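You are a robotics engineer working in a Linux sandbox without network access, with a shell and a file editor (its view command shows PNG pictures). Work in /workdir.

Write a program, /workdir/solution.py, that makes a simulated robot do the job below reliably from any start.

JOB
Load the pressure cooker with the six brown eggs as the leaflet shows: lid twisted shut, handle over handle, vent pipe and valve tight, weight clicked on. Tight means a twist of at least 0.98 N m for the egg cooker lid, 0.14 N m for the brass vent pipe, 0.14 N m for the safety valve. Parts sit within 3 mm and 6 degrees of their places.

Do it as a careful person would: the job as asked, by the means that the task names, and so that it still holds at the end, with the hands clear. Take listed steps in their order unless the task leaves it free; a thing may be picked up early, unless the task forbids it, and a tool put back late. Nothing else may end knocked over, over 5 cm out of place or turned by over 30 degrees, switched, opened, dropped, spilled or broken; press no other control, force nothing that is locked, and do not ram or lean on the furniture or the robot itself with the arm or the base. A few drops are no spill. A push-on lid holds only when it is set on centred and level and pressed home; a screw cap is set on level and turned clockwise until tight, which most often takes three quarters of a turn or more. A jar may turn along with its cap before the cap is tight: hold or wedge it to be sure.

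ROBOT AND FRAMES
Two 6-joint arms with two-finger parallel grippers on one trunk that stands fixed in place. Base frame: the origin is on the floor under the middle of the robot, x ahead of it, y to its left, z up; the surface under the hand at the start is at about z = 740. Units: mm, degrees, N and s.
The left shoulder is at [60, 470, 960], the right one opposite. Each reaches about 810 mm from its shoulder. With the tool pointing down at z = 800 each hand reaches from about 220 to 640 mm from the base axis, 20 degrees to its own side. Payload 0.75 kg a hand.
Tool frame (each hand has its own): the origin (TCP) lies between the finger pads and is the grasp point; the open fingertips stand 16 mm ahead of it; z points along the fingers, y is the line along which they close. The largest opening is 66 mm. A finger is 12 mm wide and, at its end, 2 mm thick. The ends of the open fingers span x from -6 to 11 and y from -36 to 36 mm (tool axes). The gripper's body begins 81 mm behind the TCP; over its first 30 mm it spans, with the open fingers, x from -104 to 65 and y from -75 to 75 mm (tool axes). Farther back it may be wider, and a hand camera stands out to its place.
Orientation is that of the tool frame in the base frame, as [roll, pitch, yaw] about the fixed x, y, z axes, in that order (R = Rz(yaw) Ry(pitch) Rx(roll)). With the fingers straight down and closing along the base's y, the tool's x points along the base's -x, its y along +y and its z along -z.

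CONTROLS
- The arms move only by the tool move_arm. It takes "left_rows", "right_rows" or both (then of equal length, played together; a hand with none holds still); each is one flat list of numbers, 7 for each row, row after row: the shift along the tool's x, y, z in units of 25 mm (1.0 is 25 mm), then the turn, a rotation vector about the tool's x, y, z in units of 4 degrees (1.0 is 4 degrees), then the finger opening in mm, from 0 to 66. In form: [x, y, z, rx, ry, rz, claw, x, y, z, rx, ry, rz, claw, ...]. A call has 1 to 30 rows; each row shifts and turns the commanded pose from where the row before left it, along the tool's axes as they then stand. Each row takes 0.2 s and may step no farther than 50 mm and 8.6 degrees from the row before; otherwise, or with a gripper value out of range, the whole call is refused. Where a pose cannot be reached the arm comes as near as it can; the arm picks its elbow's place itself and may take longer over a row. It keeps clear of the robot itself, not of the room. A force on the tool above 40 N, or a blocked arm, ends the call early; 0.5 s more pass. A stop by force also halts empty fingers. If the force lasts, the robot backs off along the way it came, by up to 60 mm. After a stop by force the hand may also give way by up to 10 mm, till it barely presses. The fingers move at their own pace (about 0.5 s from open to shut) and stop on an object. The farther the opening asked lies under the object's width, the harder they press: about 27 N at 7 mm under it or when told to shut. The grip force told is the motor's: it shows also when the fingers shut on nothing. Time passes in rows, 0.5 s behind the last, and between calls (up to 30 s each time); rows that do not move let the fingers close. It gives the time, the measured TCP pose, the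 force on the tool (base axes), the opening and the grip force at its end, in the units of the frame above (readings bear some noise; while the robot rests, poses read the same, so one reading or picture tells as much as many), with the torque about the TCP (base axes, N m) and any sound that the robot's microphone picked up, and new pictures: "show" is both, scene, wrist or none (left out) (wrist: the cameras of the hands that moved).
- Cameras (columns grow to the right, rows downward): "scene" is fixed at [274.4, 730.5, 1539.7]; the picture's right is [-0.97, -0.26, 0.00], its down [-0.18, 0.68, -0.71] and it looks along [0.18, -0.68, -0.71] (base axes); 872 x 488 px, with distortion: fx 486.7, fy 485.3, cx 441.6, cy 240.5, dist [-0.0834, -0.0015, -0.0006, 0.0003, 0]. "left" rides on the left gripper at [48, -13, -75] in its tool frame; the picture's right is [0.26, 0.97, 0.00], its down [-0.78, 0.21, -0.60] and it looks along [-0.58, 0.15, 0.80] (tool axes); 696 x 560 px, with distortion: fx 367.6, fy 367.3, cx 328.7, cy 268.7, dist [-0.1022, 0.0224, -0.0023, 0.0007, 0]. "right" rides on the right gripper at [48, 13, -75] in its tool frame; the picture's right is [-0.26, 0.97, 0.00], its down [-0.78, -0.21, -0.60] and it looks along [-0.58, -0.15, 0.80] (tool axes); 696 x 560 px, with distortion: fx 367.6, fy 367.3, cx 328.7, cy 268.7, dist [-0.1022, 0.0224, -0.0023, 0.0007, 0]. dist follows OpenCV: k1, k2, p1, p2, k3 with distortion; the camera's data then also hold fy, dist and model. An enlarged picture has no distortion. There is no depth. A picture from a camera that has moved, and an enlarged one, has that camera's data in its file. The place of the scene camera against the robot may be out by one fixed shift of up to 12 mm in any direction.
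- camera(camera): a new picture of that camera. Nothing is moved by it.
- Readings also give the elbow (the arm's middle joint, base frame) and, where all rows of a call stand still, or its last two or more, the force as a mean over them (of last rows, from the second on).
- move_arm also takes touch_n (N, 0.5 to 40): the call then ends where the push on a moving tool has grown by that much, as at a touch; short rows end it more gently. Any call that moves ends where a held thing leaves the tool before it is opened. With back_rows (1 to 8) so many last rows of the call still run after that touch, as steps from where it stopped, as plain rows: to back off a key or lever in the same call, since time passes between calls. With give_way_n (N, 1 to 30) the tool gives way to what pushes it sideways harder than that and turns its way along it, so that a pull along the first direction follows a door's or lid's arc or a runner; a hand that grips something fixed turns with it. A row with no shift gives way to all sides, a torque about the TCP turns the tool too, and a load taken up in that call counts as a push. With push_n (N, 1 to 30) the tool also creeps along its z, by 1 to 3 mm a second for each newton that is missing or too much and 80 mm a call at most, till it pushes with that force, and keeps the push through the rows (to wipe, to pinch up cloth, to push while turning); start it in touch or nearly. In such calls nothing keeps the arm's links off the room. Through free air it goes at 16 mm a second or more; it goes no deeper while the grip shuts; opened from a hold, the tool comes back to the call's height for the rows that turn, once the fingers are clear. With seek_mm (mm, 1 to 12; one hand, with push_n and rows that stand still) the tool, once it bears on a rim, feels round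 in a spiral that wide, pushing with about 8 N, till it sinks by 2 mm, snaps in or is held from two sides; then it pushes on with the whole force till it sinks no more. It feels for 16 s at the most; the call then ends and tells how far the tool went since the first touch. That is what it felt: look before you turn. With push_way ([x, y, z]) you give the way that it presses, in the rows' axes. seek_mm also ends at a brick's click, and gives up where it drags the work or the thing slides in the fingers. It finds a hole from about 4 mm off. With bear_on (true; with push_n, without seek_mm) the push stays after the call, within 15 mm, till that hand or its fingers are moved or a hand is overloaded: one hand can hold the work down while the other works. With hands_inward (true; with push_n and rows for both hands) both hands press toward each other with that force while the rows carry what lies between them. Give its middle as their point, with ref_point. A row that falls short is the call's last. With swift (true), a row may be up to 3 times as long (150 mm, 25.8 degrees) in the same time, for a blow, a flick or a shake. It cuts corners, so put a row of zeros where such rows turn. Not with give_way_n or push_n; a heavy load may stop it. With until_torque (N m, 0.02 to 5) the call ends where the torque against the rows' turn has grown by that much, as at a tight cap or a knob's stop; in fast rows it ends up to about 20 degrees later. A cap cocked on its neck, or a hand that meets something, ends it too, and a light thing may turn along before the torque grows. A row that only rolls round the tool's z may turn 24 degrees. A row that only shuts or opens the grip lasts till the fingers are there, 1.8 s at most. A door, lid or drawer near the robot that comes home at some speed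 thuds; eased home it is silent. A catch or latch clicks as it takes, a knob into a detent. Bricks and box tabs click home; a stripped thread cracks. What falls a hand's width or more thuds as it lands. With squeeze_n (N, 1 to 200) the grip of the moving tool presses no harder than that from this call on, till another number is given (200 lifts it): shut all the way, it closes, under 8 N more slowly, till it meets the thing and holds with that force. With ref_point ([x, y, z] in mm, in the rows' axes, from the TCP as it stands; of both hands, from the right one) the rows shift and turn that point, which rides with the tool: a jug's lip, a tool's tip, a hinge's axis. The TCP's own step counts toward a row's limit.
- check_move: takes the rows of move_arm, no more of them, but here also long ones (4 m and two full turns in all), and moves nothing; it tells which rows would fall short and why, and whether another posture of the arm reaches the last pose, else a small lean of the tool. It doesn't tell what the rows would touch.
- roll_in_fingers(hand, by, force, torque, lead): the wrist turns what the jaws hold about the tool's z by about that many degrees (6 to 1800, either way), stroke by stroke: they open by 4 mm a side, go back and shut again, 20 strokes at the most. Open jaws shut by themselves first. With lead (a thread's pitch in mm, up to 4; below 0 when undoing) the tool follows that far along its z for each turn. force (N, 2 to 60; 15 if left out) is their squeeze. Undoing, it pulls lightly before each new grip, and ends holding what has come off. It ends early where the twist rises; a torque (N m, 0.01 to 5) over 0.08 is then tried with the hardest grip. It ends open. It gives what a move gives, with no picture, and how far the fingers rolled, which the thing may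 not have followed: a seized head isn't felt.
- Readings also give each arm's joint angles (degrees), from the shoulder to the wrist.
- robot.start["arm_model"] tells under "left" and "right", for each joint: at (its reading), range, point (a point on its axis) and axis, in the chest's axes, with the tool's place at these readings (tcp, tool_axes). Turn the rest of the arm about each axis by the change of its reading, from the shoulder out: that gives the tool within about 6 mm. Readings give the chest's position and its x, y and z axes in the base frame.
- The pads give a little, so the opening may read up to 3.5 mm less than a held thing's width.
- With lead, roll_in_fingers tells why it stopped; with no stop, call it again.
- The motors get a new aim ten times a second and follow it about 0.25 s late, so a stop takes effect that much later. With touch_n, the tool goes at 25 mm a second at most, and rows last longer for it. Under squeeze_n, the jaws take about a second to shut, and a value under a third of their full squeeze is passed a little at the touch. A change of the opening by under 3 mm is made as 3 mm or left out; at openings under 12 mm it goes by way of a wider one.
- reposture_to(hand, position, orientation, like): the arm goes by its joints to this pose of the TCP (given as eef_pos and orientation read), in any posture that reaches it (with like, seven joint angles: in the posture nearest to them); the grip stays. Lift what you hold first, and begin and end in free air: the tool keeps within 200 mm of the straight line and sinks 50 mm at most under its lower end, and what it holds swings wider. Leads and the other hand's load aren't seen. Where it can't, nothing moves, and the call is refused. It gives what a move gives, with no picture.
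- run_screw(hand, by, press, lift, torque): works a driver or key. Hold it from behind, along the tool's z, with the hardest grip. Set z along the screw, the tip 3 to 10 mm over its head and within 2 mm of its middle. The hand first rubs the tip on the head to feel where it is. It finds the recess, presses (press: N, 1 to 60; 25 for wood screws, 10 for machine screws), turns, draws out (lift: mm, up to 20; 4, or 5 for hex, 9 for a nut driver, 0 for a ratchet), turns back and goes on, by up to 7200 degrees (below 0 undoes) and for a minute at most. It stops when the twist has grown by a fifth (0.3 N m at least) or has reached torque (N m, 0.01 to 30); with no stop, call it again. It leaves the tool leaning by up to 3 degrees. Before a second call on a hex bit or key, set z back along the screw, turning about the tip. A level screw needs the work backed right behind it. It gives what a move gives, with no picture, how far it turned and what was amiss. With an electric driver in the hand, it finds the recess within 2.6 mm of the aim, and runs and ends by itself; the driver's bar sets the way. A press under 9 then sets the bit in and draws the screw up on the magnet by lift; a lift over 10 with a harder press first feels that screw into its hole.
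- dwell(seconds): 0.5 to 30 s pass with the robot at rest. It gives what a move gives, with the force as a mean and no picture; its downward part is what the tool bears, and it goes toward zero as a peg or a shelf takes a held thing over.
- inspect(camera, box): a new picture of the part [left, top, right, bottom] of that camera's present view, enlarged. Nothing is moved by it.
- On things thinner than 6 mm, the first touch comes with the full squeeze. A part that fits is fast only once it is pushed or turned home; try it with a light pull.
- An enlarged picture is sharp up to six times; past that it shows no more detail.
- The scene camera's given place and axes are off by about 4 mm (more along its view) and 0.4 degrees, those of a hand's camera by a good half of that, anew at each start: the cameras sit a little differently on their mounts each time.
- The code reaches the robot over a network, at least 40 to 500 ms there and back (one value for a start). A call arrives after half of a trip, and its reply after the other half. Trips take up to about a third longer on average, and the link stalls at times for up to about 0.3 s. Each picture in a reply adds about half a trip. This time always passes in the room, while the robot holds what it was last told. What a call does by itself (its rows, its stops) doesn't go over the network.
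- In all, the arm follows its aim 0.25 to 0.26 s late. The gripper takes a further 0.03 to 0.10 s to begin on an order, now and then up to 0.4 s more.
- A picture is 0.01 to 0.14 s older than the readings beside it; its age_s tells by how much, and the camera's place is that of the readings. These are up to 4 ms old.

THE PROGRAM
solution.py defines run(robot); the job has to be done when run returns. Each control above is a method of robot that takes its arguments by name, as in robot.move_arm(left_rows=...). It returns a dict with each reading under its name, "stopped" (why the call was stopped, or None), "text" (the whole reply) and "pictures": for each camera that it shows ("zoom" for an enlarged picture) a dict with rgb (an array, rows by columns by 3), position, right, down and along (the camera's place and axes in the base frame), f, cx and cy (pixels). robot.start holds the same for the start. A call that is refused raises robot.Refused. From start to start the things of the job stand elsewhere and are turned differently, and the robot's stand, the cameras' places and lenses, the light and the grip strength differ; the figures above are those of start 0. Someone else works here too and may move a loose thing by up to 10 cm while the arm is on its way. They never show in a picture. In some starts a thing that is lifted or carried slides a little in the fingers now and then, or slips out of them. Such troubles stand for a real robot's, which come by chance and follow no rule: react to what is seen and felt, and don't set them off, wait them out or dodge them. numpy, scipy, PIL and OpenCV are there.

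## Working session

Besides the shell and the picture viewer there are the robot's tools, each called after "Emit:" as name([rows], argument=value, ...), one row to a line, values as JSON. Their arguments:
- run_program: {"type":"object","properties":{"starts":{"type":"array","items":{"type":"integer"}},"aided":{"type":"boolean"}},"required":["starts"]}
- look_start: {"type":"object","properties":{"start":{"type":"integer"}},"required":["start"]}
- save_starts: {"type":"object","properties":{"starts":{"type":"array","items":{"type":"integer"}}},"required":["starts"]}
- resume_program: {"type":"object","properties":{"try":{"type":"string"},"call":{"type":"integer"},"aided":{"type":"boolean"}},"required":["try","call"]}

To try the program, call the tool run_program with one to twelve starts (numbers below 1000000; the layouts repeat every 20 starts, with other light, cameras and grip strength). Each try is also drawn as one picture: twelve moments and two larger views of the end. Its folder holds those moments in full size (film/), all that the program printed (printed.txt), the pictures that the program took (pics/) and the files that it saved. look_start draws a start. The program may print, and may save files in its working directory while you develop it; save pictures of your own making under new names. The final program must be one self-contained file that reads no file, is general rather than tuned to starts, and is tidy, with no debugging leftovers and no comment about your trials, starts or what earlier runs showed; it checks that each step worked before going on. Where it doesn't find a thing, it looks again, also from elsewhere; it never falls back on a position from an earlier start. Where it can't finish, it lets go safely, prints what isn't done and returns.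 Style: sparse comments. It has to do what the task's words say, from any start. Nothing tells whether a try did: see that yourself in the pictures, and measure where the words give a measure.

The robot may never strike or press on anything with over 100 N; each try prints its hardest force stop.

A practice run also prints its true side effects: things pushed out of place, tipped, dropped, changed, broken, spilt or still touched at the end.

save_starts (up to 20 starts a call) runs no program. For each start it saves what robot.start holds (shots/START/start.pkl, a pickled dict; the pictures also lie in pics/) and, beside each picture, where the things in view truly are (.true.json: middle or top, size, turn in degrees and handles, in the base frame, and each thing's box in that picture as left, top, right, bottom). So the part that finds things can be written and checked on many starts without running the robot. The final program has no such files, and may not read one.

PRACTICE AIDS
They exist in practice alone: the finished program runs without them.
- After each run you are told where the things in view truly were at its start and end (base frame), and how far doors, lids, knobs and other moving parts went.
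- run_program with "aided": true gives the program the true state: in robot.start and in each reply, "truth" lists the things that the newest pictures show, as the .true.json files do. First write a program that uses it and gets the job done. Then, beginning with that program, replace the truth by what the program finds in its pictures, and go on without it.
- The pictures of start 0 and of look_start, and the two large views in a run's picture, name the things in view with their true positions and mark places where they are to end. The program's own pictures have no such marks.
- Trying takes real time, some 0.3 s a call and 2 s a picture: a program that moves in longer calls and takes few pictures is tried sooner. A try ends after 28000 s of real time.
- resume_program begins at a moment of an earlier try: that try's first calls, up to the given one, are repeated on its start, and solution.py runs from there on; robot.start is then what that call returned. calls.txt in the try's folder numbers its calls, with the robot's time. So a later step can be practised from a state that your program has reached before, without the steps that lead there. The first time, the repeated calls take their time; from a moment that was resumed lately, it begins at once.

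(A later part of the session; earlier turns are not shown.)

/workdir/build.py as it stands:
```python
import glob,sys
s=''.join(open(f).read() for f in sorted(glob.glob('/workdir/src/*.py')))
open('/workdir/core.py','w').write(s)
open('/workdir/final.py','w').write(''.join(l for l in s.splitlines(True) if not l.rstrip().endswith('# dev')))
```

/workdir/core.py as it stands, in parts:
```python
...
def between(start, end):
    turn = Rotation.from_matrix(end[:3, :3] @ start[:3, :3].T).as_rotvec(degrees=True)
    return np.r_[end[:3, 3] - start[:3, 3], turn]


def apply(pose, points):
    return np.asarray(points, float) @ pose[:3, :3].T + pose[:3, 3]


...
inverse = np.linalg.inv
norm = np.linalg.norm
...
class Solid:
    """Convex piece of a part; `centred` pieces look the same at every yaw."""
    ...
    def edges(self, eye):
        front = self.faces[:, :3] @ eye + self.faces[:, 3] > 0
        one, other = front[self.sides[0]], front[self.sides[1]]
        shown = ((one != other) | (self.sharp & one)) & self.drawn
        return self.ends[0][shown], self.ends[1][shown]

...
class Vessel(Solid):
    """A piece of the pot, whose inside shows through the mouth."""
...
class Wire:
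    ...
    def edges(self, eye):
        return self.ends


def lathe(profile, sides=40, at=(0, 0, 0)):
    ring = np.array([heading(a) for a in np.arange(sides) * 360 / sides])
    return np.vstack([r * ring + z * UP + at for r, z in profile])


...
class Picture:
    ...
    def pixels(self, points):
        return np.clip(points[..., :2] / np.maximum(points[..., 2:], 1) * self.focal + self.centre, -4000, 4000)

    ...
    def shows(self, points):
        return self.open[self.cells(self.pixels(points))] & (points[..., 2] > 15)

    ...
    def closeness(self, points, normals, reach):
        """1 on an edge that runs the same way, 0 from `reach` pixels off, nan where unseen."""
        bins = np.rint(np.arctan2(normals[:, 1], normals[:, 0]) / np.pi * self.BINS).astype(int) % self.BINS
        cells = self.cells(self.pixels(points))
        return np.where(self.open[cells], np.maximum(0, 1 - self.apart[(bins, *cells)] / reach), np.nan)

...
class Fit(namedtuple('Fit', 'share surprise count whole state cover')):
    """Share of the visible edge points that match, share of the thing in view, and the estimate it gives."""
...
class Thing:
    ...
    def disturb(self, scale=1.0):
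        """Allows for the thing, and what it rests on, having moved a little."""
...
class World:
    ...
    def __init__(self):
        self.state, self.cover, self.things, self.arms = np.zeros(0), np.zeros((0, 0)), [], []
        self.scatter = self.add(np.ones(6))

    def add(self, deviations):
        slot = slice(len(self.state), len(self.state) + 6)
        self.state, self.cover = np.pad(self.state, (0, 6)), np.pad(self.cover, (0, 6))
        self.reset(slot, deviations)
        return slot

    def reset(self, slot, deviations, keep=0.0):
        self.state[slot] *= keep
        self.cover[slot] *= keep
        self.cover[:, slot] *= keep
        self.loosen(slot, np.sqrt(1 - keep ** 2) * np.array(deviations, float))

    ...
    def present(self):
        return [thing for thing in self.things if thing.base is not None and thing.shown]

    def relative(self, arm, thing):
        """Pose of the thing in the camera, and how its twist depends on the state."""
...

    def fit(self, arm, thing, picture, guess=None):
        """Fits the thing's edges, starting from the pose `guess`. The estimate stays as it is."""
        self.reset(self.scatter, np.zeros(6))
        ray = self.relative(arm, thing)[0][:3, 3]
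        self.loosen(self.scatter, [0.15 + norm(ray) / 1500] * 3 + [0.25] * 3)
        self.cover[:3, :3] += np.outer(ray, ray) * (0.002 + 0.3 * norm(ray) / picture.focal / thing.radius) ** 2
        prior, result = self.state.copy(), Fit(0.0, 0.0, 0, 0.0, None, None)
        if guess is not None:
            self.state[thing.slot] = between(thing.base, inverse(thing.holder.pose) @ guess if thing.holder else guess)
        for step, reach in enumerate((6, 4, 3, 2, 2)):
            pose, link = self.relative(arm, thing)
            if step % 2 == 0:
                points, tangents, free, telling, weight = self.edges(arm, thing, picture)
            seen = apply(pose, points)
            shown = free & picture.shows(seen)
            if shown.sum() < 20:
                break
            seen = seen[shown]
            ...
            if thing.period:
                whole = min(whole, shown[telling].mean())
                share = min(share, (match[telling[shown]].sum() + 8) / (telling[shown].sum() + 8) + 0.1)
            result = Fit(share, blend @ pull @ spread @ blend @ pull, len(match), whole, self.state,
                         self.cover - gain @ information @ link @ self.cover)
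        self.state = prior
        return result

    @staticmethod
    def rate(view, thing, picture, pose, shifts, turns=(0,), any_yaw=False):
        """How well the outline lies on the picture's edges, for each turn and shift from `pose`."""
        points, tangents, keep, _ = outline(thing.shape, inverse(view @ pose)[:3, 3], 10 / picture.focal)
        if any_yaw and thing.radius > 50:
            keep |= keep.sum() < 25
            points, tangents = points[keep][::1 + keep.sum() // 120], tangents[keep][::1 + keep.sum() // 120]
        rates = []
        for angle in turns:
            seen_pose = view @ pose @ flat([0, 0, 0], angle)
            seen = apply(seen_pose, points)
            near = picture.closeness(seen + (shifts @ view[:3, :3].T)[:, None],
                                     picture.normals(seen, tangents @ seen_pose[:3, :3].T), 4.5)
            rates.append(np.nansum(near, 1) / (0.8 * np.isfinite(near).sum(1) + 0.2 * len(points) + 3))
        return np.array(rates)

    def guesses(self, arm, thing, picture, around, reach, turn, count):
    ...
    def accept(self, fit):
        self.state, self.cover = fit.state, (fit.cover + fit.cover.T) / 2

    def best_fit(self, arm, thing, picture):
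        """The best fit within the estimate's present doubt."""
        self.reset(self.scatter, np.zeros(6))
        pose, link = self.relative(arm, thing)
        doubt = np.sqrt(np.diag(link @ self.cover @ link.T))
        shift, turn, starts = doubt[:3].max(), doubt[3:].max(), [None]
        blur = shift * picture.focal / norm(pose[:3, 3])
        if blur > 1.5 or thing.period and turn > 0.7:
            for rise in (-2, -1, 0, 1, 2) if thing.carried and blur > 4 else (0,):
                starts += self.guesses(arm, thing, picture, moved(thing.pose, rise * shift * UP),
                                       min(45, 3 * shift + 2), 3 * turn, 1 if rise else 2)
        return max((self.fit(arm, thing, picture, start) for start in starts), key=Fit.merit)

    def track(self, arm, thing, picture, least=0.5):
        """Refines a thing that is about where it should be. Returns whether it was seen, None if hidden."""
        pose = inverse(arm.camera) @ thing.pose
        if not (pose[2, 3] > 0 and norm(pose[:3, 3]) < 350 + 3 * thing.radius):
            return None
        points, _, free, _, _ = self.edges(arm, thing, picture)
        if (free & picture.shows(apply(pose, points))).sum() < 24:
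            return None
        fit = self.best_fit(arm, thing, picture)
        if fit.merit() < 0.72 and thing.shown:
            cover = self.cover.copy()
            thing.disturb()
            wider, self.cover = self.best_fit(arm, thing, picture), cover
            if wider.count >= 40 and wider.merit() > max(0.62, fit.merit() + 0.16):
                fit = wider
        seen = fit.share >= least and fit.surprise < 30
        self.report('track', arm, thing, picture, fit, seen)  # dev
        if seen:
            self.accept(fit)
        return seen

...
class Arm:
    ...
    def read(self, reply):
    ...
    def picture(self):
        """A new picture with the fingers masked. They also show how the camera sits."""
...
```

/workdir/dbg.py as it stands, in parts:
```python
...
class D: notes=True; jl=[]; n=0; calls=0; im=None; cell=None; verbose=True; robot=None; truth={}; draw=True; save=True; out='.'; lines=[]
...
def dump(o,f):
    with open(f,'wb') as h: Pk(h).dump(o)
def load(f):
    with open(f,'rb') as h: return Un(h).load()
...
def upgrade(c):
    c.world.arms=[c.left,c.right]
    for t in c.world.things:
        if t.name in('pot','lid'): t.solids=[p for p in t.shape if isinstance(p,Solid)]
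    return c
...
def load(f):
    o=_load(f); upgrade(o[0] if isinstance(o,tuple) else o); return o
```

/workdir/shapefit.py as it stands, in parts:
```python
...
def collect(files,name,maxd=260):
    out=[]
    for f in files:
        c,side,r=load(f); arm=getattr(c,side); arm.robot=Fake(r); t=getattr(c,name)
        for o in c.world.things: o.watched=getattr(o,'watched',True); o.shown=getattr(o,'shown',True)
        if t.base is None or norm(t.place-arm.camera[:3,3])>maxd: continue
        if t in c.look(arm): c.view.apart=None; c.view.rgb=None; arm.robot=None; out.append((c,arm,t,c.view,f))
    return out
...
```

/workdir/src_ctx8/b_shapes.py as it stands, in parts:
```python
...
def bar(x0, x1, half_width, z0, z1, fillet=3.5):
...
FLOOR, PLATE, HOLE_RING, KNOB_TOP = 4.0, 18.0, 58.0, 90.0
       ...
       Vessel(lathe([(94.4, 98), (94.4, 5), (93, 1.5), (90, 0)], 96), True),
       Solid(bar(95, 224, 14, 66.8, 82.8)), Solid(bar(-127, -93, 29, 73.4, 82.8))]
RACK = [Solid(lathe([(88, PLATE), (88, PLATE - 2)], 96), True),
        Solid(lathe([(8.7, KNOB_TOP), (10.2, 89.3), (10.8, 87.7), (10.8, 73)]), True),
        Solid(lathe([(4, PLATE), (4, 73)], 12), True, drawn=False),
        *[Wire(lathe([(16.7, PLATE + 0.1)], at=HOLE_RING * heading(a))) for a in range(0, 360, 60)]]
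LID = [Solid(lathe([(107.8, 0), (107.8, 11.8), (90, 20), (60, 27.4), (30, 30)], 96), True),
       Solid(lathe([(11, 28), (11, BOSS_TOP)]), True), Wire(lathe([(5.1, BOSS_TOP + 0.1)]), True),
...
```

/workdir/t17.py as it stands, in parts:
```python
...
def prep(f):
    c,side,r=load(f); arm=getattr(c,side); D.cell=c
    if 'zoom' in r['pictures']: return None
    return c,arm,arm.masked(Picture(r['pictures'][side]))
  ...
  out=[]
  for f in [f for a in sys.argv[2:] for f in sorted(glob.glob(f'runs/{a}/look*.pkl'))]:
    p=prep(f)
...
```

```bash
cd /workdir && cp core.py core_old.py && python3 - <<'E'
import re
p='src/d_world.py'; s=open(p).read()
old=s[s.index("    def best_fit(self"):s.index("    def track(self")]
new='''    def likely(self, arm, thing, picture):
        """Twists within the present doubt that lay the thing's outline well on the picture's edges."""
        self.reset(self.scatter, [0.4] * 3 + [0.3] * 3)
        pose, link = self.relative(arm, thing)
        points, tangents, free, _, _ = self.edges(arm, thing, picture)
        points, tangents = ((part[free] @ pose[:3, :3].T)[::1 + free.sum() // 150] for part in (points, tangents))
        normals = picture.normals(points + pose[:3, 3], tangents)
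        root = np.linalg.cholesky(link @ self.cover @ link.T)
        draws = np.zeros((1, 6))
        for spread, reach, keep in ((1.3, 7, 16), (0.45, 4.5, 8), (0.2, 3, 6), (0.08, 2, 4)):
            draws = draws[:, None] + spread * self.dice.normal(size=(len(draws), 1200 // len(draws), 6))
            twists = draws.reshape(-1, 6) @ root.T
            turns = Rotation.from_rotvec(twists[:, 3:], degrees=True).as_matrix()
            near = picture.closeness(points @ turns.swapaxes(1, 2) + (pose[:3, 3] + twists[:, :3])[:, None], normals, reach)
            rates = self.score(near).reshape(draws.shape[:2]) - (draws ** 2).sum(2) / 300
            if len(draws) > 1:
                best = np.arange(len(draws)), rates.argmax(1)
                draws, rates = draws[best], rates[best]
            draws = draws.reshape(-1, 6)[np.argsort(-rates.ravel())[:keep]]
        return draws @ root.T

    def best_fit(self, arm, thing, picture):
        """The best fit within the estimate's present doubt."""
        fit = self.fit(arm, thing, picture)
        if fit.share > 0.85:
            return fit
        return max([fit] + [self.fit(arm, thing, picture, start) for start in self.likely(arm, thing, picture)],
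                   key=Fit.merit)

'''
s=s.replace(old,new)
s=s.replace('''    def fit(self, arm, thing, picture, guess=None):
        """Fits the thing's edges, starting from the pose `guess`. The estimate stays as it is."""''','''    def fit(self, arm, thing, picture, start=0.0):
        """Fits the thing's edges, beginning the twist `start` away from the estimate, which stays as it is."""''')
s=s.replace('''        if guess is not None:
            self.state[thing.slot] = between(thing.base, inverse(thing.holder.pose) @ guess if thing.holder else guess)
''','''        self.state[self.scatter] = start
''')
s=s.replace('''            rates.append(np.nansum(near, 1) / (0.8 * np.isfinite(near).sum(1) + 0.2 * len(points) + 3))
        return np.array(rates)
''','''            rates.append(self.score(near))
        return np.array(rates)

    @staticmethod
    def score(near):
        return np.nansum(near, 1) / (0.8 * np.isfinite(near).sum(1) + 0.2 * near.shape[1] + 3)
''')
s=s.replace('''    @staticmethod
    def rate(view, thing,''','''    def rate(self, view, thing,''')
s=s.replace('''        self.scatter = self.add(np.ones(6))
''','''        self.scatter, self.dice = self.add(np.ones(6)), np.random.default_rng(0)
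''')
open(p,'w').write(s)
E
python3 build.py
sed -i 's/    c.world.arms=\[c.left,c.right\]/    c.world.arms=[c.left,c.right]; c.world.__dict__.setdefault("dice",np.random.default_rng(0))/' dbg.py
cat > t18.py <<'E'
"""new best_fit over saved looks, compared with s1/s2"""
import glob,sys,time
from dbg import *
from t17 import prep
out=[]
for f in [f for a in sys.argv[2:] for f in sorted(glob.glob(f'runs/{a}/look*.pkl'))]:
    p=prep(f)
    if not p: continue
    c,arm,pic=p; w=c.world
    for t in sorted(w.present(),key=lambda t:(not t.carried,-t.radius)):
        if not t.watched: continue
        pose=inverse(arm.camera)@t.pose
        if not(pose[2,3]>0 and norm(pose[:3,3])<350+3*t.radius): continue
        pts,_,fr,_,_=w.edges(arm,t,pic)
        if (fr&pic.shows(apply(pose,pts))).sum()<24: continue
        t0=time.time(); a=w.best_fit(arm,t,pic)
        out.append((f,arm.side,t.name,t.carried,norm(pose[:3,3]),a.count,a.share,a.surprise,time.time()-t0))
        if a.share>=.5 and a.surprise<30: w.accept(a)
pickle.dump(out,open(sys.argv[1],'wb'))
E
python3 -c "
import pickle
for f in ('s1.pkl','s2.pkl'):
    o=pickle.load(open(f,'rb')); print(len(o),sorted({x[0].split('/')[1] for x in o}))"
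```

```text
833 ['036_start31', '036_start33', '036_start36']
878 ['036_start32', '036_start34', '036_start35']
```

```bash
cd /workdir && export OMP_NUM_THREADS=1 OPENBLAS_NUM_THREADS=1; (python3 t18.py n1.pkl 036_start31 036_start33 036_start36 &  python3 t18.py n2.pkl 036_start32 036_start34 036_start35; wait) 2>&1 | tail -5
cat > t19.py <<'E'
import pickle,numpy as np,sys
o=sum((pickle.load(open(f,'rb')) for f in ('s1.pkl','s2.pkl')),[]); n=sum((pickle.load(open(f,'rb')) for f in ('n1.pkl','n2.pkl')),[])
key=lambda x:(x[0],x[2])
O={key(x):x for x in o if x[2]!='egg'}
for name in ('pot','lid','rack','egg','vent pipe','safety valve','weight','stand'):
    a=[x for x in o if x[2]==name]; b=[x for x in n if x[2]==name]
    if not b: continue
    pc=lambda v:np.percentile(v,[5,10,25,50]).round(2)
    print(f'{name:13s}',len(a),len(b),'old',pc([x[6] for x in a]),'free',pc([x[8] for x in a]),'new',pc([x[6] for x in b]),'t',np.mean([x[8] for x in b]).round(3))
for x in n:
    y=O.get(key(x))
    if y and x[5]>=60 and x[6]<.6 and x[2] in('pot','lid','rack'): print(x[0][9:],x[1],x[2],int(x[4]),x[5],f'new {x[6]:.2f}/{x[7]:.0f} old {y[6]:.2f}/{y[7]:.0f} free {y[8]:.2f}')
E
python3 t19.py | head -80
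```

```text
pot           317 317 old [0.12 0.41 0.61 0.75] free [0.2  0.61 0.73 0.81] new [0.16 0.59 0.71 0.81] t 0.105
lid           182 182 old [0.43 0.55 0.66 0.76] free [0.53 0.62 0.71 0.78] new [0.51 0.61 0.71 0.79] t 0.106
rack          213 213 old [0.19 0.37 0.83 0.9 ] free [0.28 0.59 0.85 0.91] new [0.21 0.61 0.85 0.9 ] t 0.046
egg           827 827 old [0.54 0.7  0.81 0.86] free [0.54 0.7  0.81 0.86] new [0.63 0.72 0.81 0.86] t 0.045
vent pipe     57 57 old [0.   0.33 0.66 0.72] free [0.17 0.44 0.66 0.73] new [0.03 0.38 0.68 0.74] t 0.08
safety valve  66 66 old [0.52 0.57 0.68 0.77] free [0.61 0.64 0.69 0.79] new [0.58 0.6  0.68 0.78] t 0.067
weight        28 28 old [0.42 0.56 0.67 0.74] free [0.65 0.67 0.72 0.76] new [0.65 0.67 0.7  0.75] t 0.078
stand         21 21 old [0.38 0.41 0.5  0.56] free [0.57 0.59 0.62 0.69] new [0.39 0.4  0.53 0.58] t 0.073
start31/look029.pkl right pot 303 132 new 0.56/0 old 0.55/0 free 0.56
start31/look030.pkl right pot 303 103 new 0.53/0 old 0.53/0 free 0.47
start31/look034.pkl right pot 380 107 new 0.58/2 old 0.53/1 free 0.61
start31/look035.pkl right pot 359 71 new 0.44/0 old 0.44/0 free 0.82
start31/look064.pkl right lid 567 105 new 0.53/1 old 0.52/1 free 0.58
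start31/look071.pkl left lid 215 207 new 0.51/1 old 0.51/1 free 0.53
start31/look088.pkl left lid 143 142 new 0.08/2 old 0.05/0 free 0.08
start31/look089.pkl left lid 223 151 new 0.06/5 old 0.01/0 free 0.09
start33/look039.pkl right pot 309 120 new 0.59/4 old 0.57/3 free 0.59
start33/look040.pkl right pot 308 93 new 0.52/2 old 0.47/1 free 0.70
start33/look044.pkl right pot 385 107 new 0.59/2 old 0.56/1 free 0.63
start33/look053.pkl right pot 241 267 new 0.32/2 old 0.27/0 free 0.86
start33/look081.pkl left lid 216 207 new 0.49/1 old 0.49/1 free 0.53
start33/look098.pkl left lid 146 95 new 0.16/8 old 0.11/1 free 0.20
start33/look099.pkl left lid 223 161 new 0.08/3 old 0.06/0 free 0.36
start36/look007.pkl left pot 487 215 new 0.58/11 old 0.44/7 free 0.56
start36/look016.pkl left lid 451 66 new 0.47/9 old 0.62/13 free 0.72
start36/look019.pkl right rack 156 196 new 0.51/26 old 0.39/13 free 0.39
start36/look020.pkl right rack 157 195 new 0.40/11 old 0.42/16 free 0.40
start36/look021.pkl right rack 157 190 new 0.07/1 old 0.07/1 free 0.19
start36/look022.pkl right rack 157 188 new 0.10/7 old 0.05/0 free 0.11
start36/look023.pkl right pot 376 70 new 0.11/0 old 0.11/0 free 0.15
start36/look023.pkl right rack 337 214 new 0.20/4 old 0.18/4 free 0.29
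start36/look024.pkl right pot 437 124 new 0.16/6 old 0.16/6 free 0.18
start36/look024.pkl right rack 345 196 new 0.18/8 old 0.21/8 free 0.24
start36/look025.pkl right rack 343 213 new 0.20/6 old 0.20/5 free 0.21
start36/look026.pkl right pot 404 100 new 0.00/0 old 0.00/1 free 0.01
start36/look026.pkl right rack 384 191 new 0.29/2 old 0.28/5 free 0.31
start36/look027.pkl right pot 427 181 new 0.17/3 old 0.15/0 free 0.20
start36/look027.pkl right rack 335 177 new 0.15/2 old 0.20/5 free 0.27
start36/look028.pkl right pot 377 130 new 0.07/1 old 0.03/0 free 0.19
start36/look028.pkl right rack 336 187 new 0.18/10 old 0.13/4 free 0.26
start36/look029.pkl right pot 377 80 new 0.13/0 old 0.06/0 free 0.20
start36/look029.pkl right rack 331 170 new 0.20/3 old 0.17/0 free 0.19
start36/look030.pkl right pot 446 203 new 0.07/1 old 0.07/1 free 0.09
start36/look030.pkl right rack 478 148 new 0.29/9 old 0.27/13 free 0.19
start36/look031.pkl right pot 387 254 new 0.09/0 old 0.09/1 free 0.10
start36/look031.pkl right rack 454 122 new 0.14/0 old 0.14/0 free 0.26
start36/look032.pkl right pot 380 255 new 0.06/0 old 0.06/0 free 0.07
start36/look032.pkl right rack 362 152 new 0.22/7 old 0.16/9 free 0.30
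start36/look033.pkl right pot 356 148 new 0.10/2 old 0.05/0 free 0.17
start36/look033.pkl right rack 381 130 new 0.28/3 old 0.29/8 free 0.30
start36/look034.pkl right pot 402 117 new 0.14/1 old 0.11/1 free 0.13
start36/look034.pkl right rack 404 187 new 0.28/3 old 0.26/6 free 0.31
start36/look035.pkl right pot 466 83 new 0.00/0 old 0.00/0 free 0.01
start36/look035.pkl right rack 453 93 new 0.31/11 old 0.29/8 free 0.33
start36/look036.pkl right pot 377 269 new 0.07/1 old 0.05/1 free 0.13
start36/look036.pkl right rack 457 108 new 0.16/0 old 0.16/0 free 0.31
start36/look037.pkl right pot 464 69 new 0.00/0 old 0.00/0 free 0.00
start36/look037.pkl right rack 398 175 new 0.35/7 old 0.34/8 free 0.33
start36/look038.pkl right pot 364 86 new 0.07/1 old 0.05/1 free 0.06
start36/look038.pkl right rack 362 88 new 0.32/11 old 0.18/1 free 0.23
start36/look039.pkl right pot 370 162 new 0.08/0 old 0.05/0 free 0.07
start32/look041.pkl right pot 214 85 new 0.56/1 old 0.56/3 free 0.88
start32/look071.pkl left lid 210 213 new 0.42/0 old 0.42/0 free 0.46
start32/look099.pkl left lid 221 63 new 0.59/4 old 0.55/3 free 0.62
start34/look030.pkl right pot 302 106 new 0.55/1 old 0.55/1 free 0.59
start35/look028.pkl right pot 326 174 new 0.47/4 old 0.41/0 free 0.60
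start35/look030.pkl right pot 300 102 new 0.58/4 old 0.52/4 free 0.59
start35/look035.pkl right pot 359 64 new 0.44/12 old 0.27/0 free 0.65
start35/look071.pkl left lid 208 226 new 0.53/5 old 0.48/1 free 0.52
start35/look088.pkl left lid 135 128 new 0.13/6 old 0.06/1 free 0.15
start35/look089.pkl left lid 216 166 new 0.09/5 old 0.04/0 free 0.06
```

```bash
cd /workdir && cat > t20.py <<'E'
"""draw new track results for given looks: run/look ..."""
import sys
from dbg import *
from t17 import prep
ims=[]
for a in sys.argv[1:]:
    r,n=a.split('/'); c,arm,pic=prep(f'runs/{r}/look{int(n):03d}.pkl'); D.draw=True; D.verbose=True; D.im=None; w=c.world
    for t in sorted(w.present(),key=lambda t:(not t.carried,-t.radius)):
        t.disturb(0.1*t.carried)
        if t.watched: w.track(arm,t,pic)
    print(a,'; '.join(D.lines)); D.lines=[]
    ims.append(cv2.resize(D.im[60:-60,60:-60],None,fx=.85,fy=.85,interpolation=cv2.INTER_AREA))
while len(ims)%2: ims.append(ims[0]*0)
cv2.imwrite('pics/m.png',np.vstack([np.hstack(ims[i:i+2]) for i in range(0,len(ims),2)]))
E
python3 t20.py 036_start36/6 036_start36/7 036_start33/53 036_start31/71
```

```text
036_start36/6 pot 0.81/6/154 [538.9 -24.5 752. ] 220.1; weight 0.79/3/41 [379.3 235.2 751.9]
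036_start36/7 NO lid 0.88/39/170 [546.2 265.8 752.2] 215.7; pot 0.63/13/215 [547.6 -30.9 752. ] 218.6
036_start33/53 egg 0.82/1/67 [ 3.7 -0.1  9.5] t5.1; pot 0.78/6/249 [ 438.1 -106.3  751.6] 219.9; rack 0.84/4/116 [ 438.9 -106.3  755.6] 10.4; egg 0.67/0/69; egg 0.88/1/62; egg 0.79/0/65; egg 0.91/2/61
036_start31/71 lid 0.51/1/207 [425.2  67.3 842.3] 285.5; pot 0.70/10/109 [424.9  67.4 752.2] 259.9
```

View /workdir/pics/m.png

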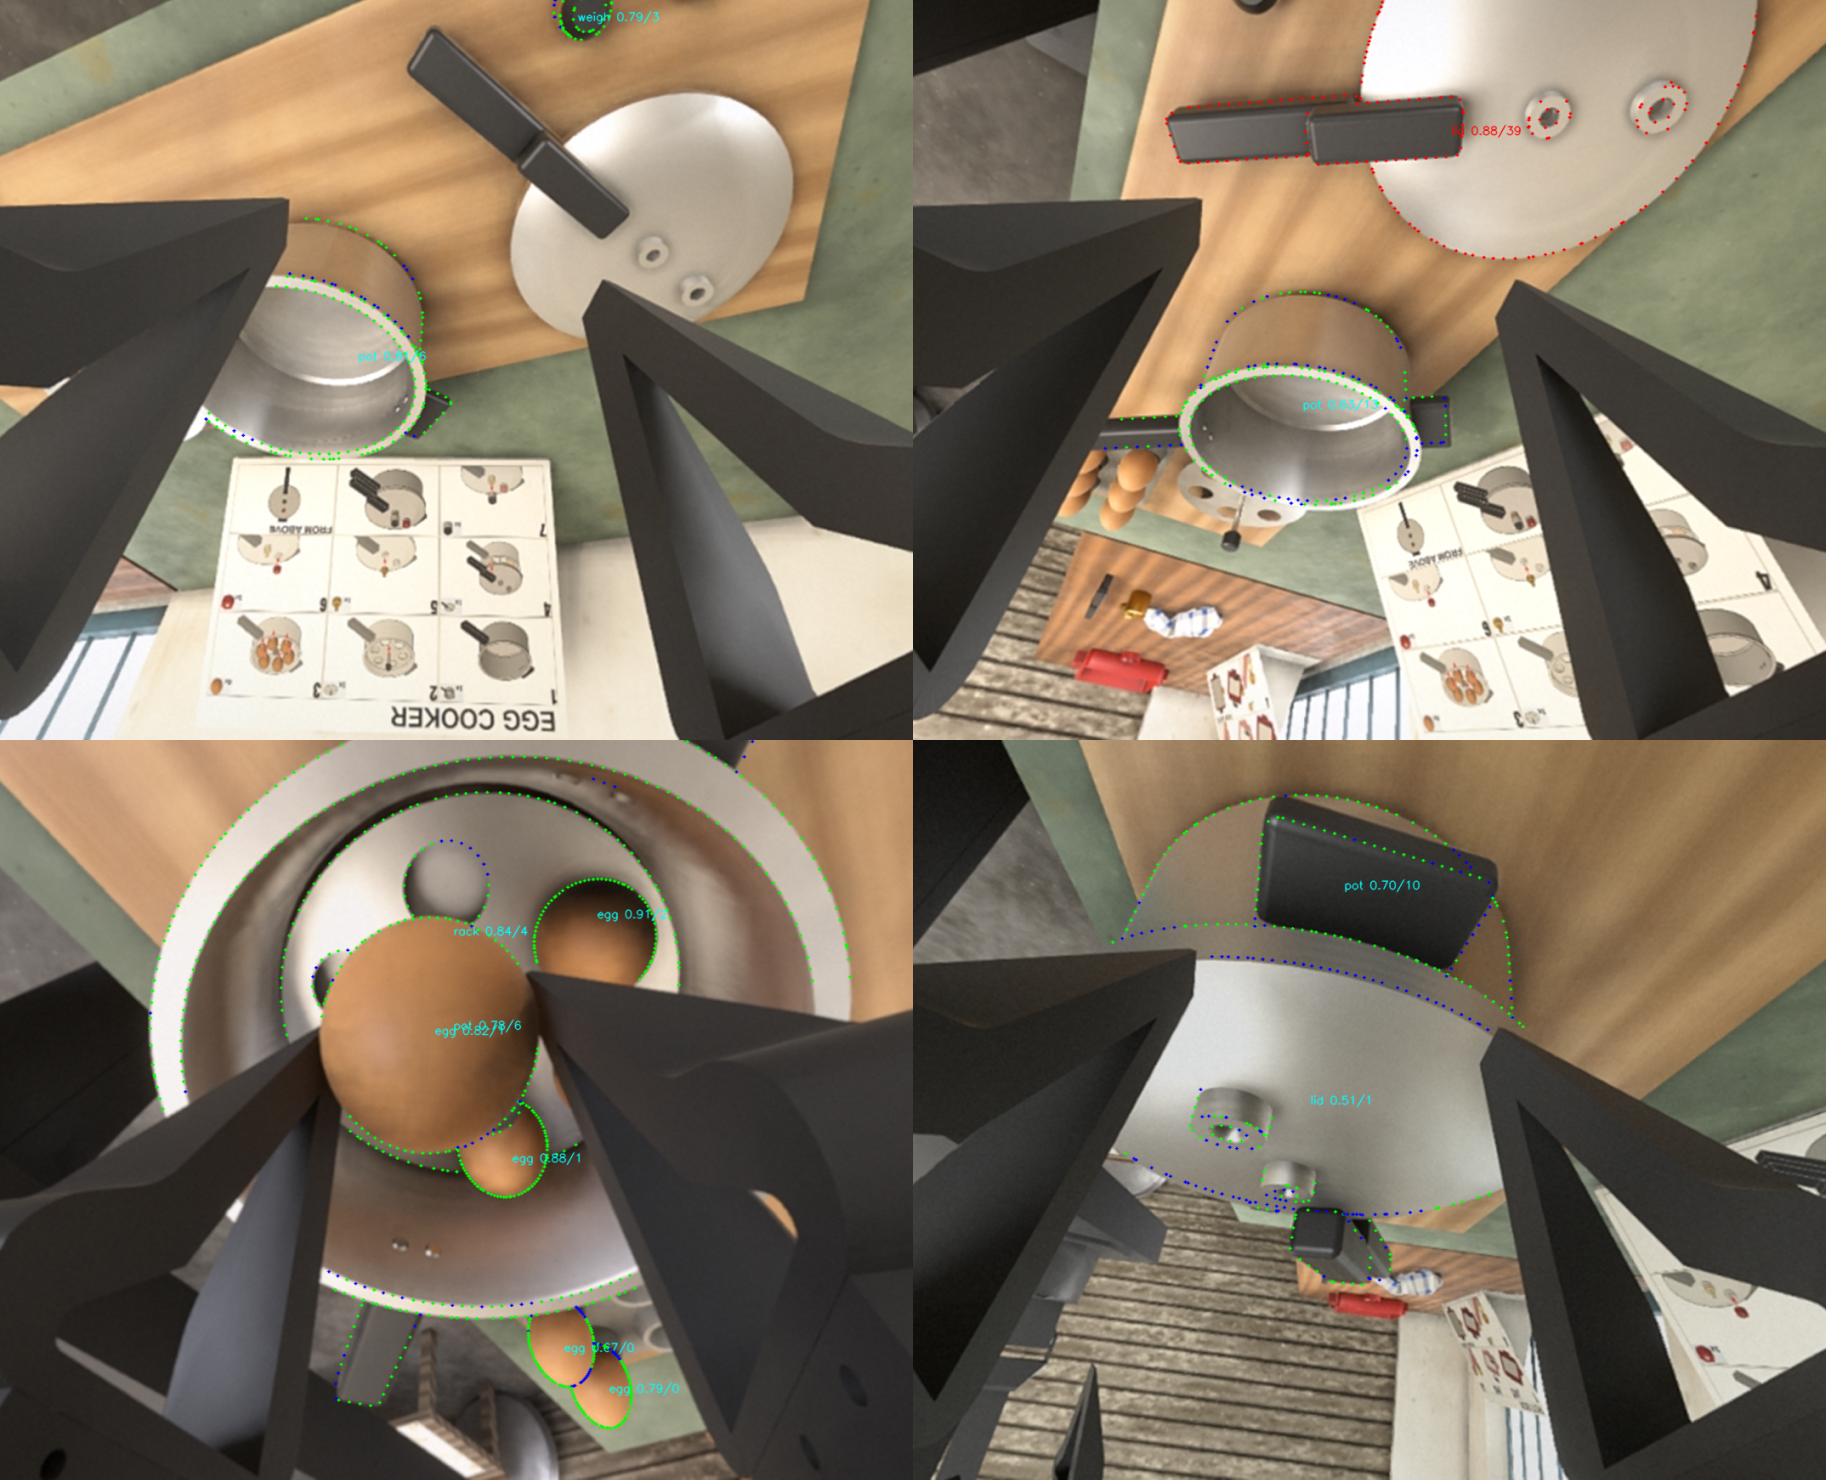

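```bash
cd /workdir && cat shapefit.py; python3 - <<'E'
from dbg import *
from t17 import prep
c,arm,pic=prep('runs/036_start31/look071.pkl'); D.draw=False
w=c.world
for t in (c.lid,c.pot): w.track(arm,t,pic)
S=3
im=cv2.resize(pic.rgb[:,:,::-1],None,fx=S,fy=S,interpolation=cv2.INTER_CUBIC)
im=np.clip(255*(im/255.)**.7,0,255).astype(np.uint8)
for t in (c.lid,c.pot):
    pts,_,fr,_,_=w.edges(arm,t,pic); px=(pic.pixels(apply(inverse(arm.camera)@t.pose,pts[fr]))+.5)*S-.5
    for p in px: cv2.circle(im,tuple(np.rint(p*4).astype(int)),6,(0,0,255),-1,cv2.LINE_AA,2)
cv2.imwrite('pics/m.png',im[200:1450,550:1650])
E
```

```text
"""fit shape parameters on saved looks"""
import sys,glob; from dbg import *
from scipy.optimize import least_squares
D.robot=Fake(None); D.draw=False
def collect(files,name,maxd=260):
    out=[]
    for f in files:
        c,side,r=load(f); arm=getattr(c,side); arm.robot=Fake(r); t=getattr(c,name)
        for o in c.world.things: o.watched=getattr(o,'watched',True); o.shown=getattr(o,'shown',True)
        if t.base is None or norm(t.place-arm.camera[:3,3])>maxd: continue
        if t in c.look(arm): c.view.apart=None; c.view.rgb=None; arm.robot=None; out.append((c,arm,t,c.view,f))
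    return out
def fit(obs,make,p0,names,sd):
    p=np.array(p0,float)
    for it in range(6):
        A=[];b=[];sh=[]
        for k,(c,arm,t,pic,f) in enumerate(obs):
            t.shape=make(p); t.solids=[s for s in t.shape if isinstance(s,Solid)]; w=c.world
            pose=inverse(arm.camera)@t.pose; eye=inverse(pose)[:3,3]
            World.SPACING=2; pts,tan,free,_,_=w.edges(arm,t,pic); World.SPACING=7
            s=apply(pose,pts); m=free&pic.shows(s); s=s[m]; n=pic.normals(s,tan[m]@pose[:3,:3].T)
            sh0=shifts.setdefault(f,np.zeros(3)); s=s+sh0
            off=pic.offsets(s,n,4 if it<3 else 2.5); ok=np.isfinite(off); sh.append((np.abs(off)<1.0).mean())
            sl=np.c_[n,-(n*s[:,:2]).sum(1)/s[:,2]]*pic.focal/s[:,2:]
            J=np.zeros((len(s),len(p)+2*len(obs)))
            from scipy.spatial import cKDTree
            for j in range(len(p)):
                q=p.copy(); q[j]+=.3; P=outline(make(q),eye,.15/pic.focal)[0]; px=pic.pixels(apply(pose,P)+sh0); u=pic.pixels(s)
                i=cKDTree(px).query(u)[1]; J[:,j]=np.clip(((px[i]-u)*n).sum(1)/.3,-6,6)
            B=(inverse(arm.camera)[:3,:2]); J[:,len(p)+2*k:len(p)+2*k+2]=sl@B
            wt=1/(1+(off[ok]/.9)**2); A.append(J[ok]*wt[:,None]); b.append(off[ok]*wt)
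        A=np.vstack(A); b=np.concatenate(b); pr=np.r_[1/np.array(sd),np.full(2*len(obs),2.)]
        cur=np.r_[p-p0,np.zeros(2*len(obs))]
        x=np.linalg.solve(A.T@A+np.diag(pr**2),A.T@b-pr**2*cur); p+=x[:len(p)]
        for k,(c,arm,t,pic,f) in enumerate(obs): shifts[f]+=inverse(arm.camera)[:3,:2]@x[len(p)+2*k:len(p)+2*k+2]
        print(dict(zip(names,p.round(2).tolist())),np.round(np.mean(sh),2))
    return p
shifts={}
if __name__=='__main__':
    files=sorted(glob.glob('runs/029_start26/look*.pkl')+glob.glob('runs/027_start26/look08[0-4].pkl'))
    o=collect(files,'weight',330); print(len(o))
    fit(o,lambda p:[Solid(lathe([(p[0],0),(p[0],p[1])]),True),Solid(lathe([(p[2],p[1]),(p[2],p[3]),(p[4],36)]),True),Wire(lathe([(p[4],36.1)]),True)],[13.8,23,14,26,9.5],'r h rc hc rt'.split(),[1]*5); shifts.clear()
    o=collect(files,'valve'); print(len(o))
    fit(o,lambda p:[Solid(lathe([(p[0],0),(p[0],p[1])],6)),Solid(lathe([(p[2],p[1]),(p[2],p[3])],24),True)],[13.6,14,4,16.5],'R h r top'.split(),[1]*4); shifts.clear()
    o=[x for x in collect(files,'pipe') if not x[2].carried]; print(len(o))
    fit(o,lambda p:[Solid(lathe([(p[0],0),(p[0],p[1])]),True),Solid(lathe([(p[2],p[1]),(p[2],p[3]),(p[4],34)],24),True)],[11.6,12,4,30,3],'R h r z rt'.split(),[1]*5)
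```

View /workdir/pics/m.png

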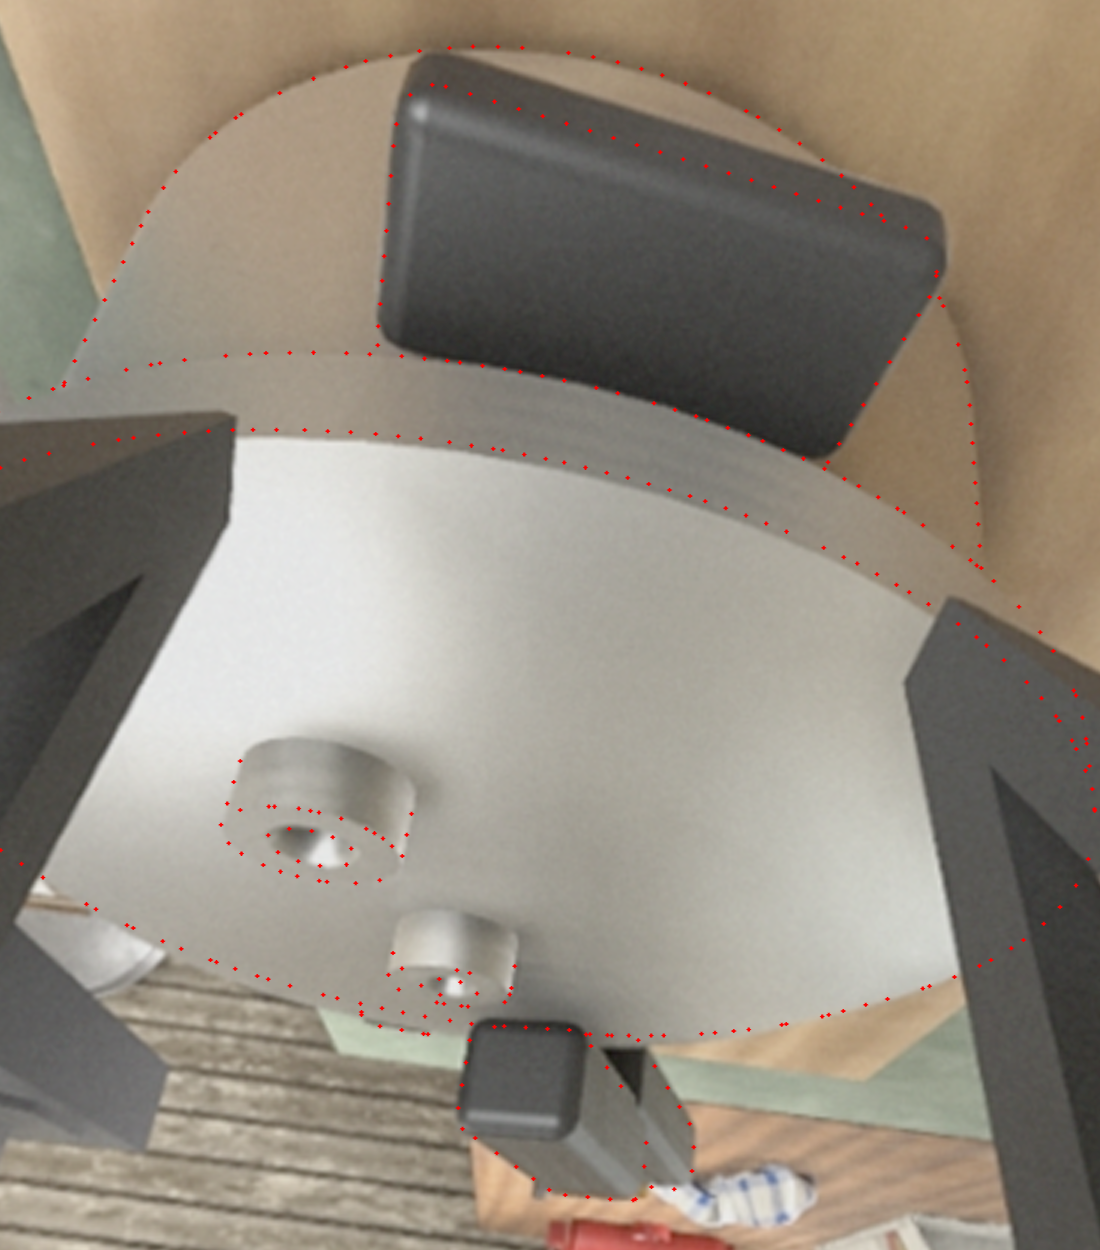

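```bash
cd /workdir && export OMP_NUM_THREADS=1 OPENBLAS_NUM_THREADS=1; cat > t21.py <<'E'
import sys; from shapefit import *
D.verbose=False
def pick(lo,hi,runs): return [f for r in runs for f in sorted(glob.glob(f'runs/{r}/look*.pkl')) if lo<=int(f[-7:-4])<=hi and 'zoom' not in load(f)[2]['pictures']]
if sys.argv[1]=='lid':
    o=collect(pick(58,110,['036_start32'])[::2]+pick(66,76,['036_start31','036_start35']),'lid',300); print(len(o))
    fit(o,lambda p:[Solid(lathe([(p[0],0),(p[0],p[1]),(90,p[2]),(60,p[3]),(30,p[4])],96),True),Solid(lathe([(p[5],26),(p[5],BOSS_TOP)]),True),LID[2],Solid(lathe([(p[6],-15),(p[6],0)],at=VALVE_BOSS)),LID[4],Solid(bar(p[7],137,p[8],p[9],p[10])),LID[6]],[107.8,11.8,20,27.4,30,11,12,49,13.4,29.5,52.8],'R skirt z90 z60 z30 rb rv hx hw hz0 hz1'.split(),[1.5]*11)
else:
    o=collect(pick(20,60,['036_start32'])[::3]+pick(68,76,['036_start31','036_start35','036_start32']),'pot',300); print(len(o))
    fit(o,lambda p:[Vessel(lathe([(p[0],POT_TOP),(p[0],p[1])],96),True),POT[1],POT[2],POT[3],Solid(bar(p[2],-93,p[3],p[4],p[5]))],[101.7,97,-127,29,67.5,82.8],'R z ex ew ez0 ez1'.split(),[1.5]*6)
E
(python3 t21.py lid > a.txt 2>&1 & python3 t21.py pot > b.txt 2>&1; wait); cat a.txt b.txt | cut -c1-220
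```

```text
35
{'R': 107.49, 'skirt': 12.2, 'z90': 20.35, 'z60': 27.16, 'z30': 30.06, 'rb': 11.0, 'rv': 11.97, 'hx': 48.9, 'hw': 13.44, 'hz0': 29.57, 'hz1': 52.8} 0.68
{'R': 107.32, 'skirt': 12.44, 'z90': 20.59, 'z60': 27.28, 'z30': 30.34, 'rb': 10.99, 'rv': 11.96, 'hx': 48.87, 'hw': 13.45, 'hz0': 29.57, 'hz1': 52.82} 0.74
{'R': 107.22, 'skirt': 12.58, 'z90': 20.76, 'z60': 27.38, 'z30': 30.28, 'rb': 10.99, 'rv': 11.95, 'hx': 48.88, 'hw': 13.45, 'hz0': 29.52, 'hz1': 52.85} 0.77
{'R': 107.17, 'skirt': 12.66, 'z90': 20.87, 'z60': 27.51, 'z30': 30.23, 'rb': 10.99, 'rv': 11.95, 'hx': 48.9, 'hw': 13.45, 'hz0': 29.47, 'hz1': 52.87} 0.8
{'R': 107.15, 'skirt': 12.7, 'z90': 20.95, 'z60': 27.51, 'z30': 29.72, 'rb': 10.99, 'rv': 11.94, 'hx': 48.91, 'hw': 13.46, 'hz0': 29.42, 'hz1': 52.87} 0.81
{'R': 107.13, 'skirt': 12.72, 'z90': 21.0, 'z60': 27.5, 'z30': 30.15, 'rb': 10.99, 'rv': 11.94, 'hx': 48.91, 'hw': 13.46, 'hz0': 29.38, 'hz1': 52.86} 0.81
19
{'R': 101.68, 'z': 97.34, 'ex': -126.93, 'ew': 29.08, 'ez0': 67.54, 'ez1': 82.84} 0.62
{'R': 101.65, 'z': 97.4, 'ex': -126.96, 'ew': 29.12, 'ez0': 67.71, 'ez1': 82.89} 0.74
{'R': 101.64, 'z': 97.27, 'ex': -127.01, 'ew': 29.13, 'ez0': 67.9, 'ez1': 82.97} 0.77
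{'R': 101.64, 'z': 97.17, 'ex': -127.08, 'ew': 29.13, 'ez0': 68.1, 'ez1': 83.01} 0.79
{'R': 101.63, 'z': 97.11, 'ex': -127.15, 'ew': 29.15, 'ez0': 68.3, 'ez1': 82.97} 0.8
{'R': 101.63, 'z': 97.04, 'ex': -127.2, 'ew': 29.18, 'ez0': 68.48, 'ez1': 82.9} 0.81
```

```bash
cd /workdir && export OMP_NUM_THREADS=1 OPENBLAS_NUM_THREADS=1; python3 - <<'E'
p='src/b_shapes.py'; s=open(p).read()
s=s.replace("[(107.8, 0), (107.8, 11.8), (90, 20), (60, 27.4), (30, 30)]","[(107.2, 0), (107.2, 12.7), (90, 21), (60, 27.5), (30, 30)]")
s=s.replace("bar(-127, -93, 29, 73.4, 82.8)","bar(-127.2, -93, 29.1, 68.7, 82.8)")
s=s.replace('''        Solid(lathe([(4, PLATE), (4, 73)], 12), True, drawn=False),
''','''        Solid(lathe([(4, PLATE), (4, 73)], 12), True, drawn=False),
        Solid(lathe([(82, 0), (82, 1)], 24), True, drawn=False),
''')
open(p,'w').write(s)
E
python3 build.py; cp n1.pkl n1a.pkl; cp n2.pkl n2a.pkl
sed -i 's/        if t.name in(.pot.,.lid.): t.solids=/        if t.name in("pot","lid","rack"): t.solids=/' dbg.py
(python3 t18.py n1.pkl 036_start31 036_start33 &  python3 t18.py n2.pkl 036_start32 036_start34 036_start35; wait) 2>&1 | tail -5; python3 - <<'E'
import pickle,numpy as np
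a=sum((pickle.load(open(f,'rb')) for f in ('n1a.pkl','n2a.pkl')),[]); n=sum((pickle.load(open(f,'rb')) for f in ('n1.pkl','n2.pkl')),[])
A={(x[0],x[2]):x for x in a}
for name in('lid','pot','rack'):
  for lo,hi in((0,180),(180,260),(260,400),(400,900)):
    v=np.array([(A[x[0],x[2]][6],x[6],A[x[0],x[2]][7],x[7]) for x in n if x[2]==name and lo<x[4]<=hi and (x[0],x[2]) in A and x[6]>.3])
    if len(v): print(name,lo,hi,len(v),v.mean(0).round(2),np.percentile(v[:,:2],10,axis=0).round(2))
E
```

```text
lid 0 180 38 [0.78 0.8  1.81 1.71] [0.68 0.69]
lid 180 260 50 [0.76 0.81 4.25 3.39] [0.59 0.7 ]
lid 260 400 48 [0.82 0.83 2.94 3.03] [0.75 0.75]
lid 400 900 31 [0.74 0.75 2.21 1.91] [0.62 0.64]
pot 0 180 6 [0.75 0.75 0.74 0.74] [0.65 0.65]
pot 180 260 114 [0.86 0.87 2.   2.15] [0.8 0.8]
pot 260 400 100 [0.75 0.75 3.51 2.73] [0.58 0.58]
pot 400 900 65 [0.75 0.76 2.24 2.47] [0.66 0.68]
rack 0 180 24 [0.9  0.9  1.87 1.87] [0.84 0.84]
rack 180 260 99 [0.92 0.91 1.83 1.75] [0.87 0.87]
rack 260 400 30 [0.85 0.85 1.16 1.14] [0.68 0.66]
rack 400 900 26 [0.87 0.86 1.27 1.25] [0.8 0.8]
```

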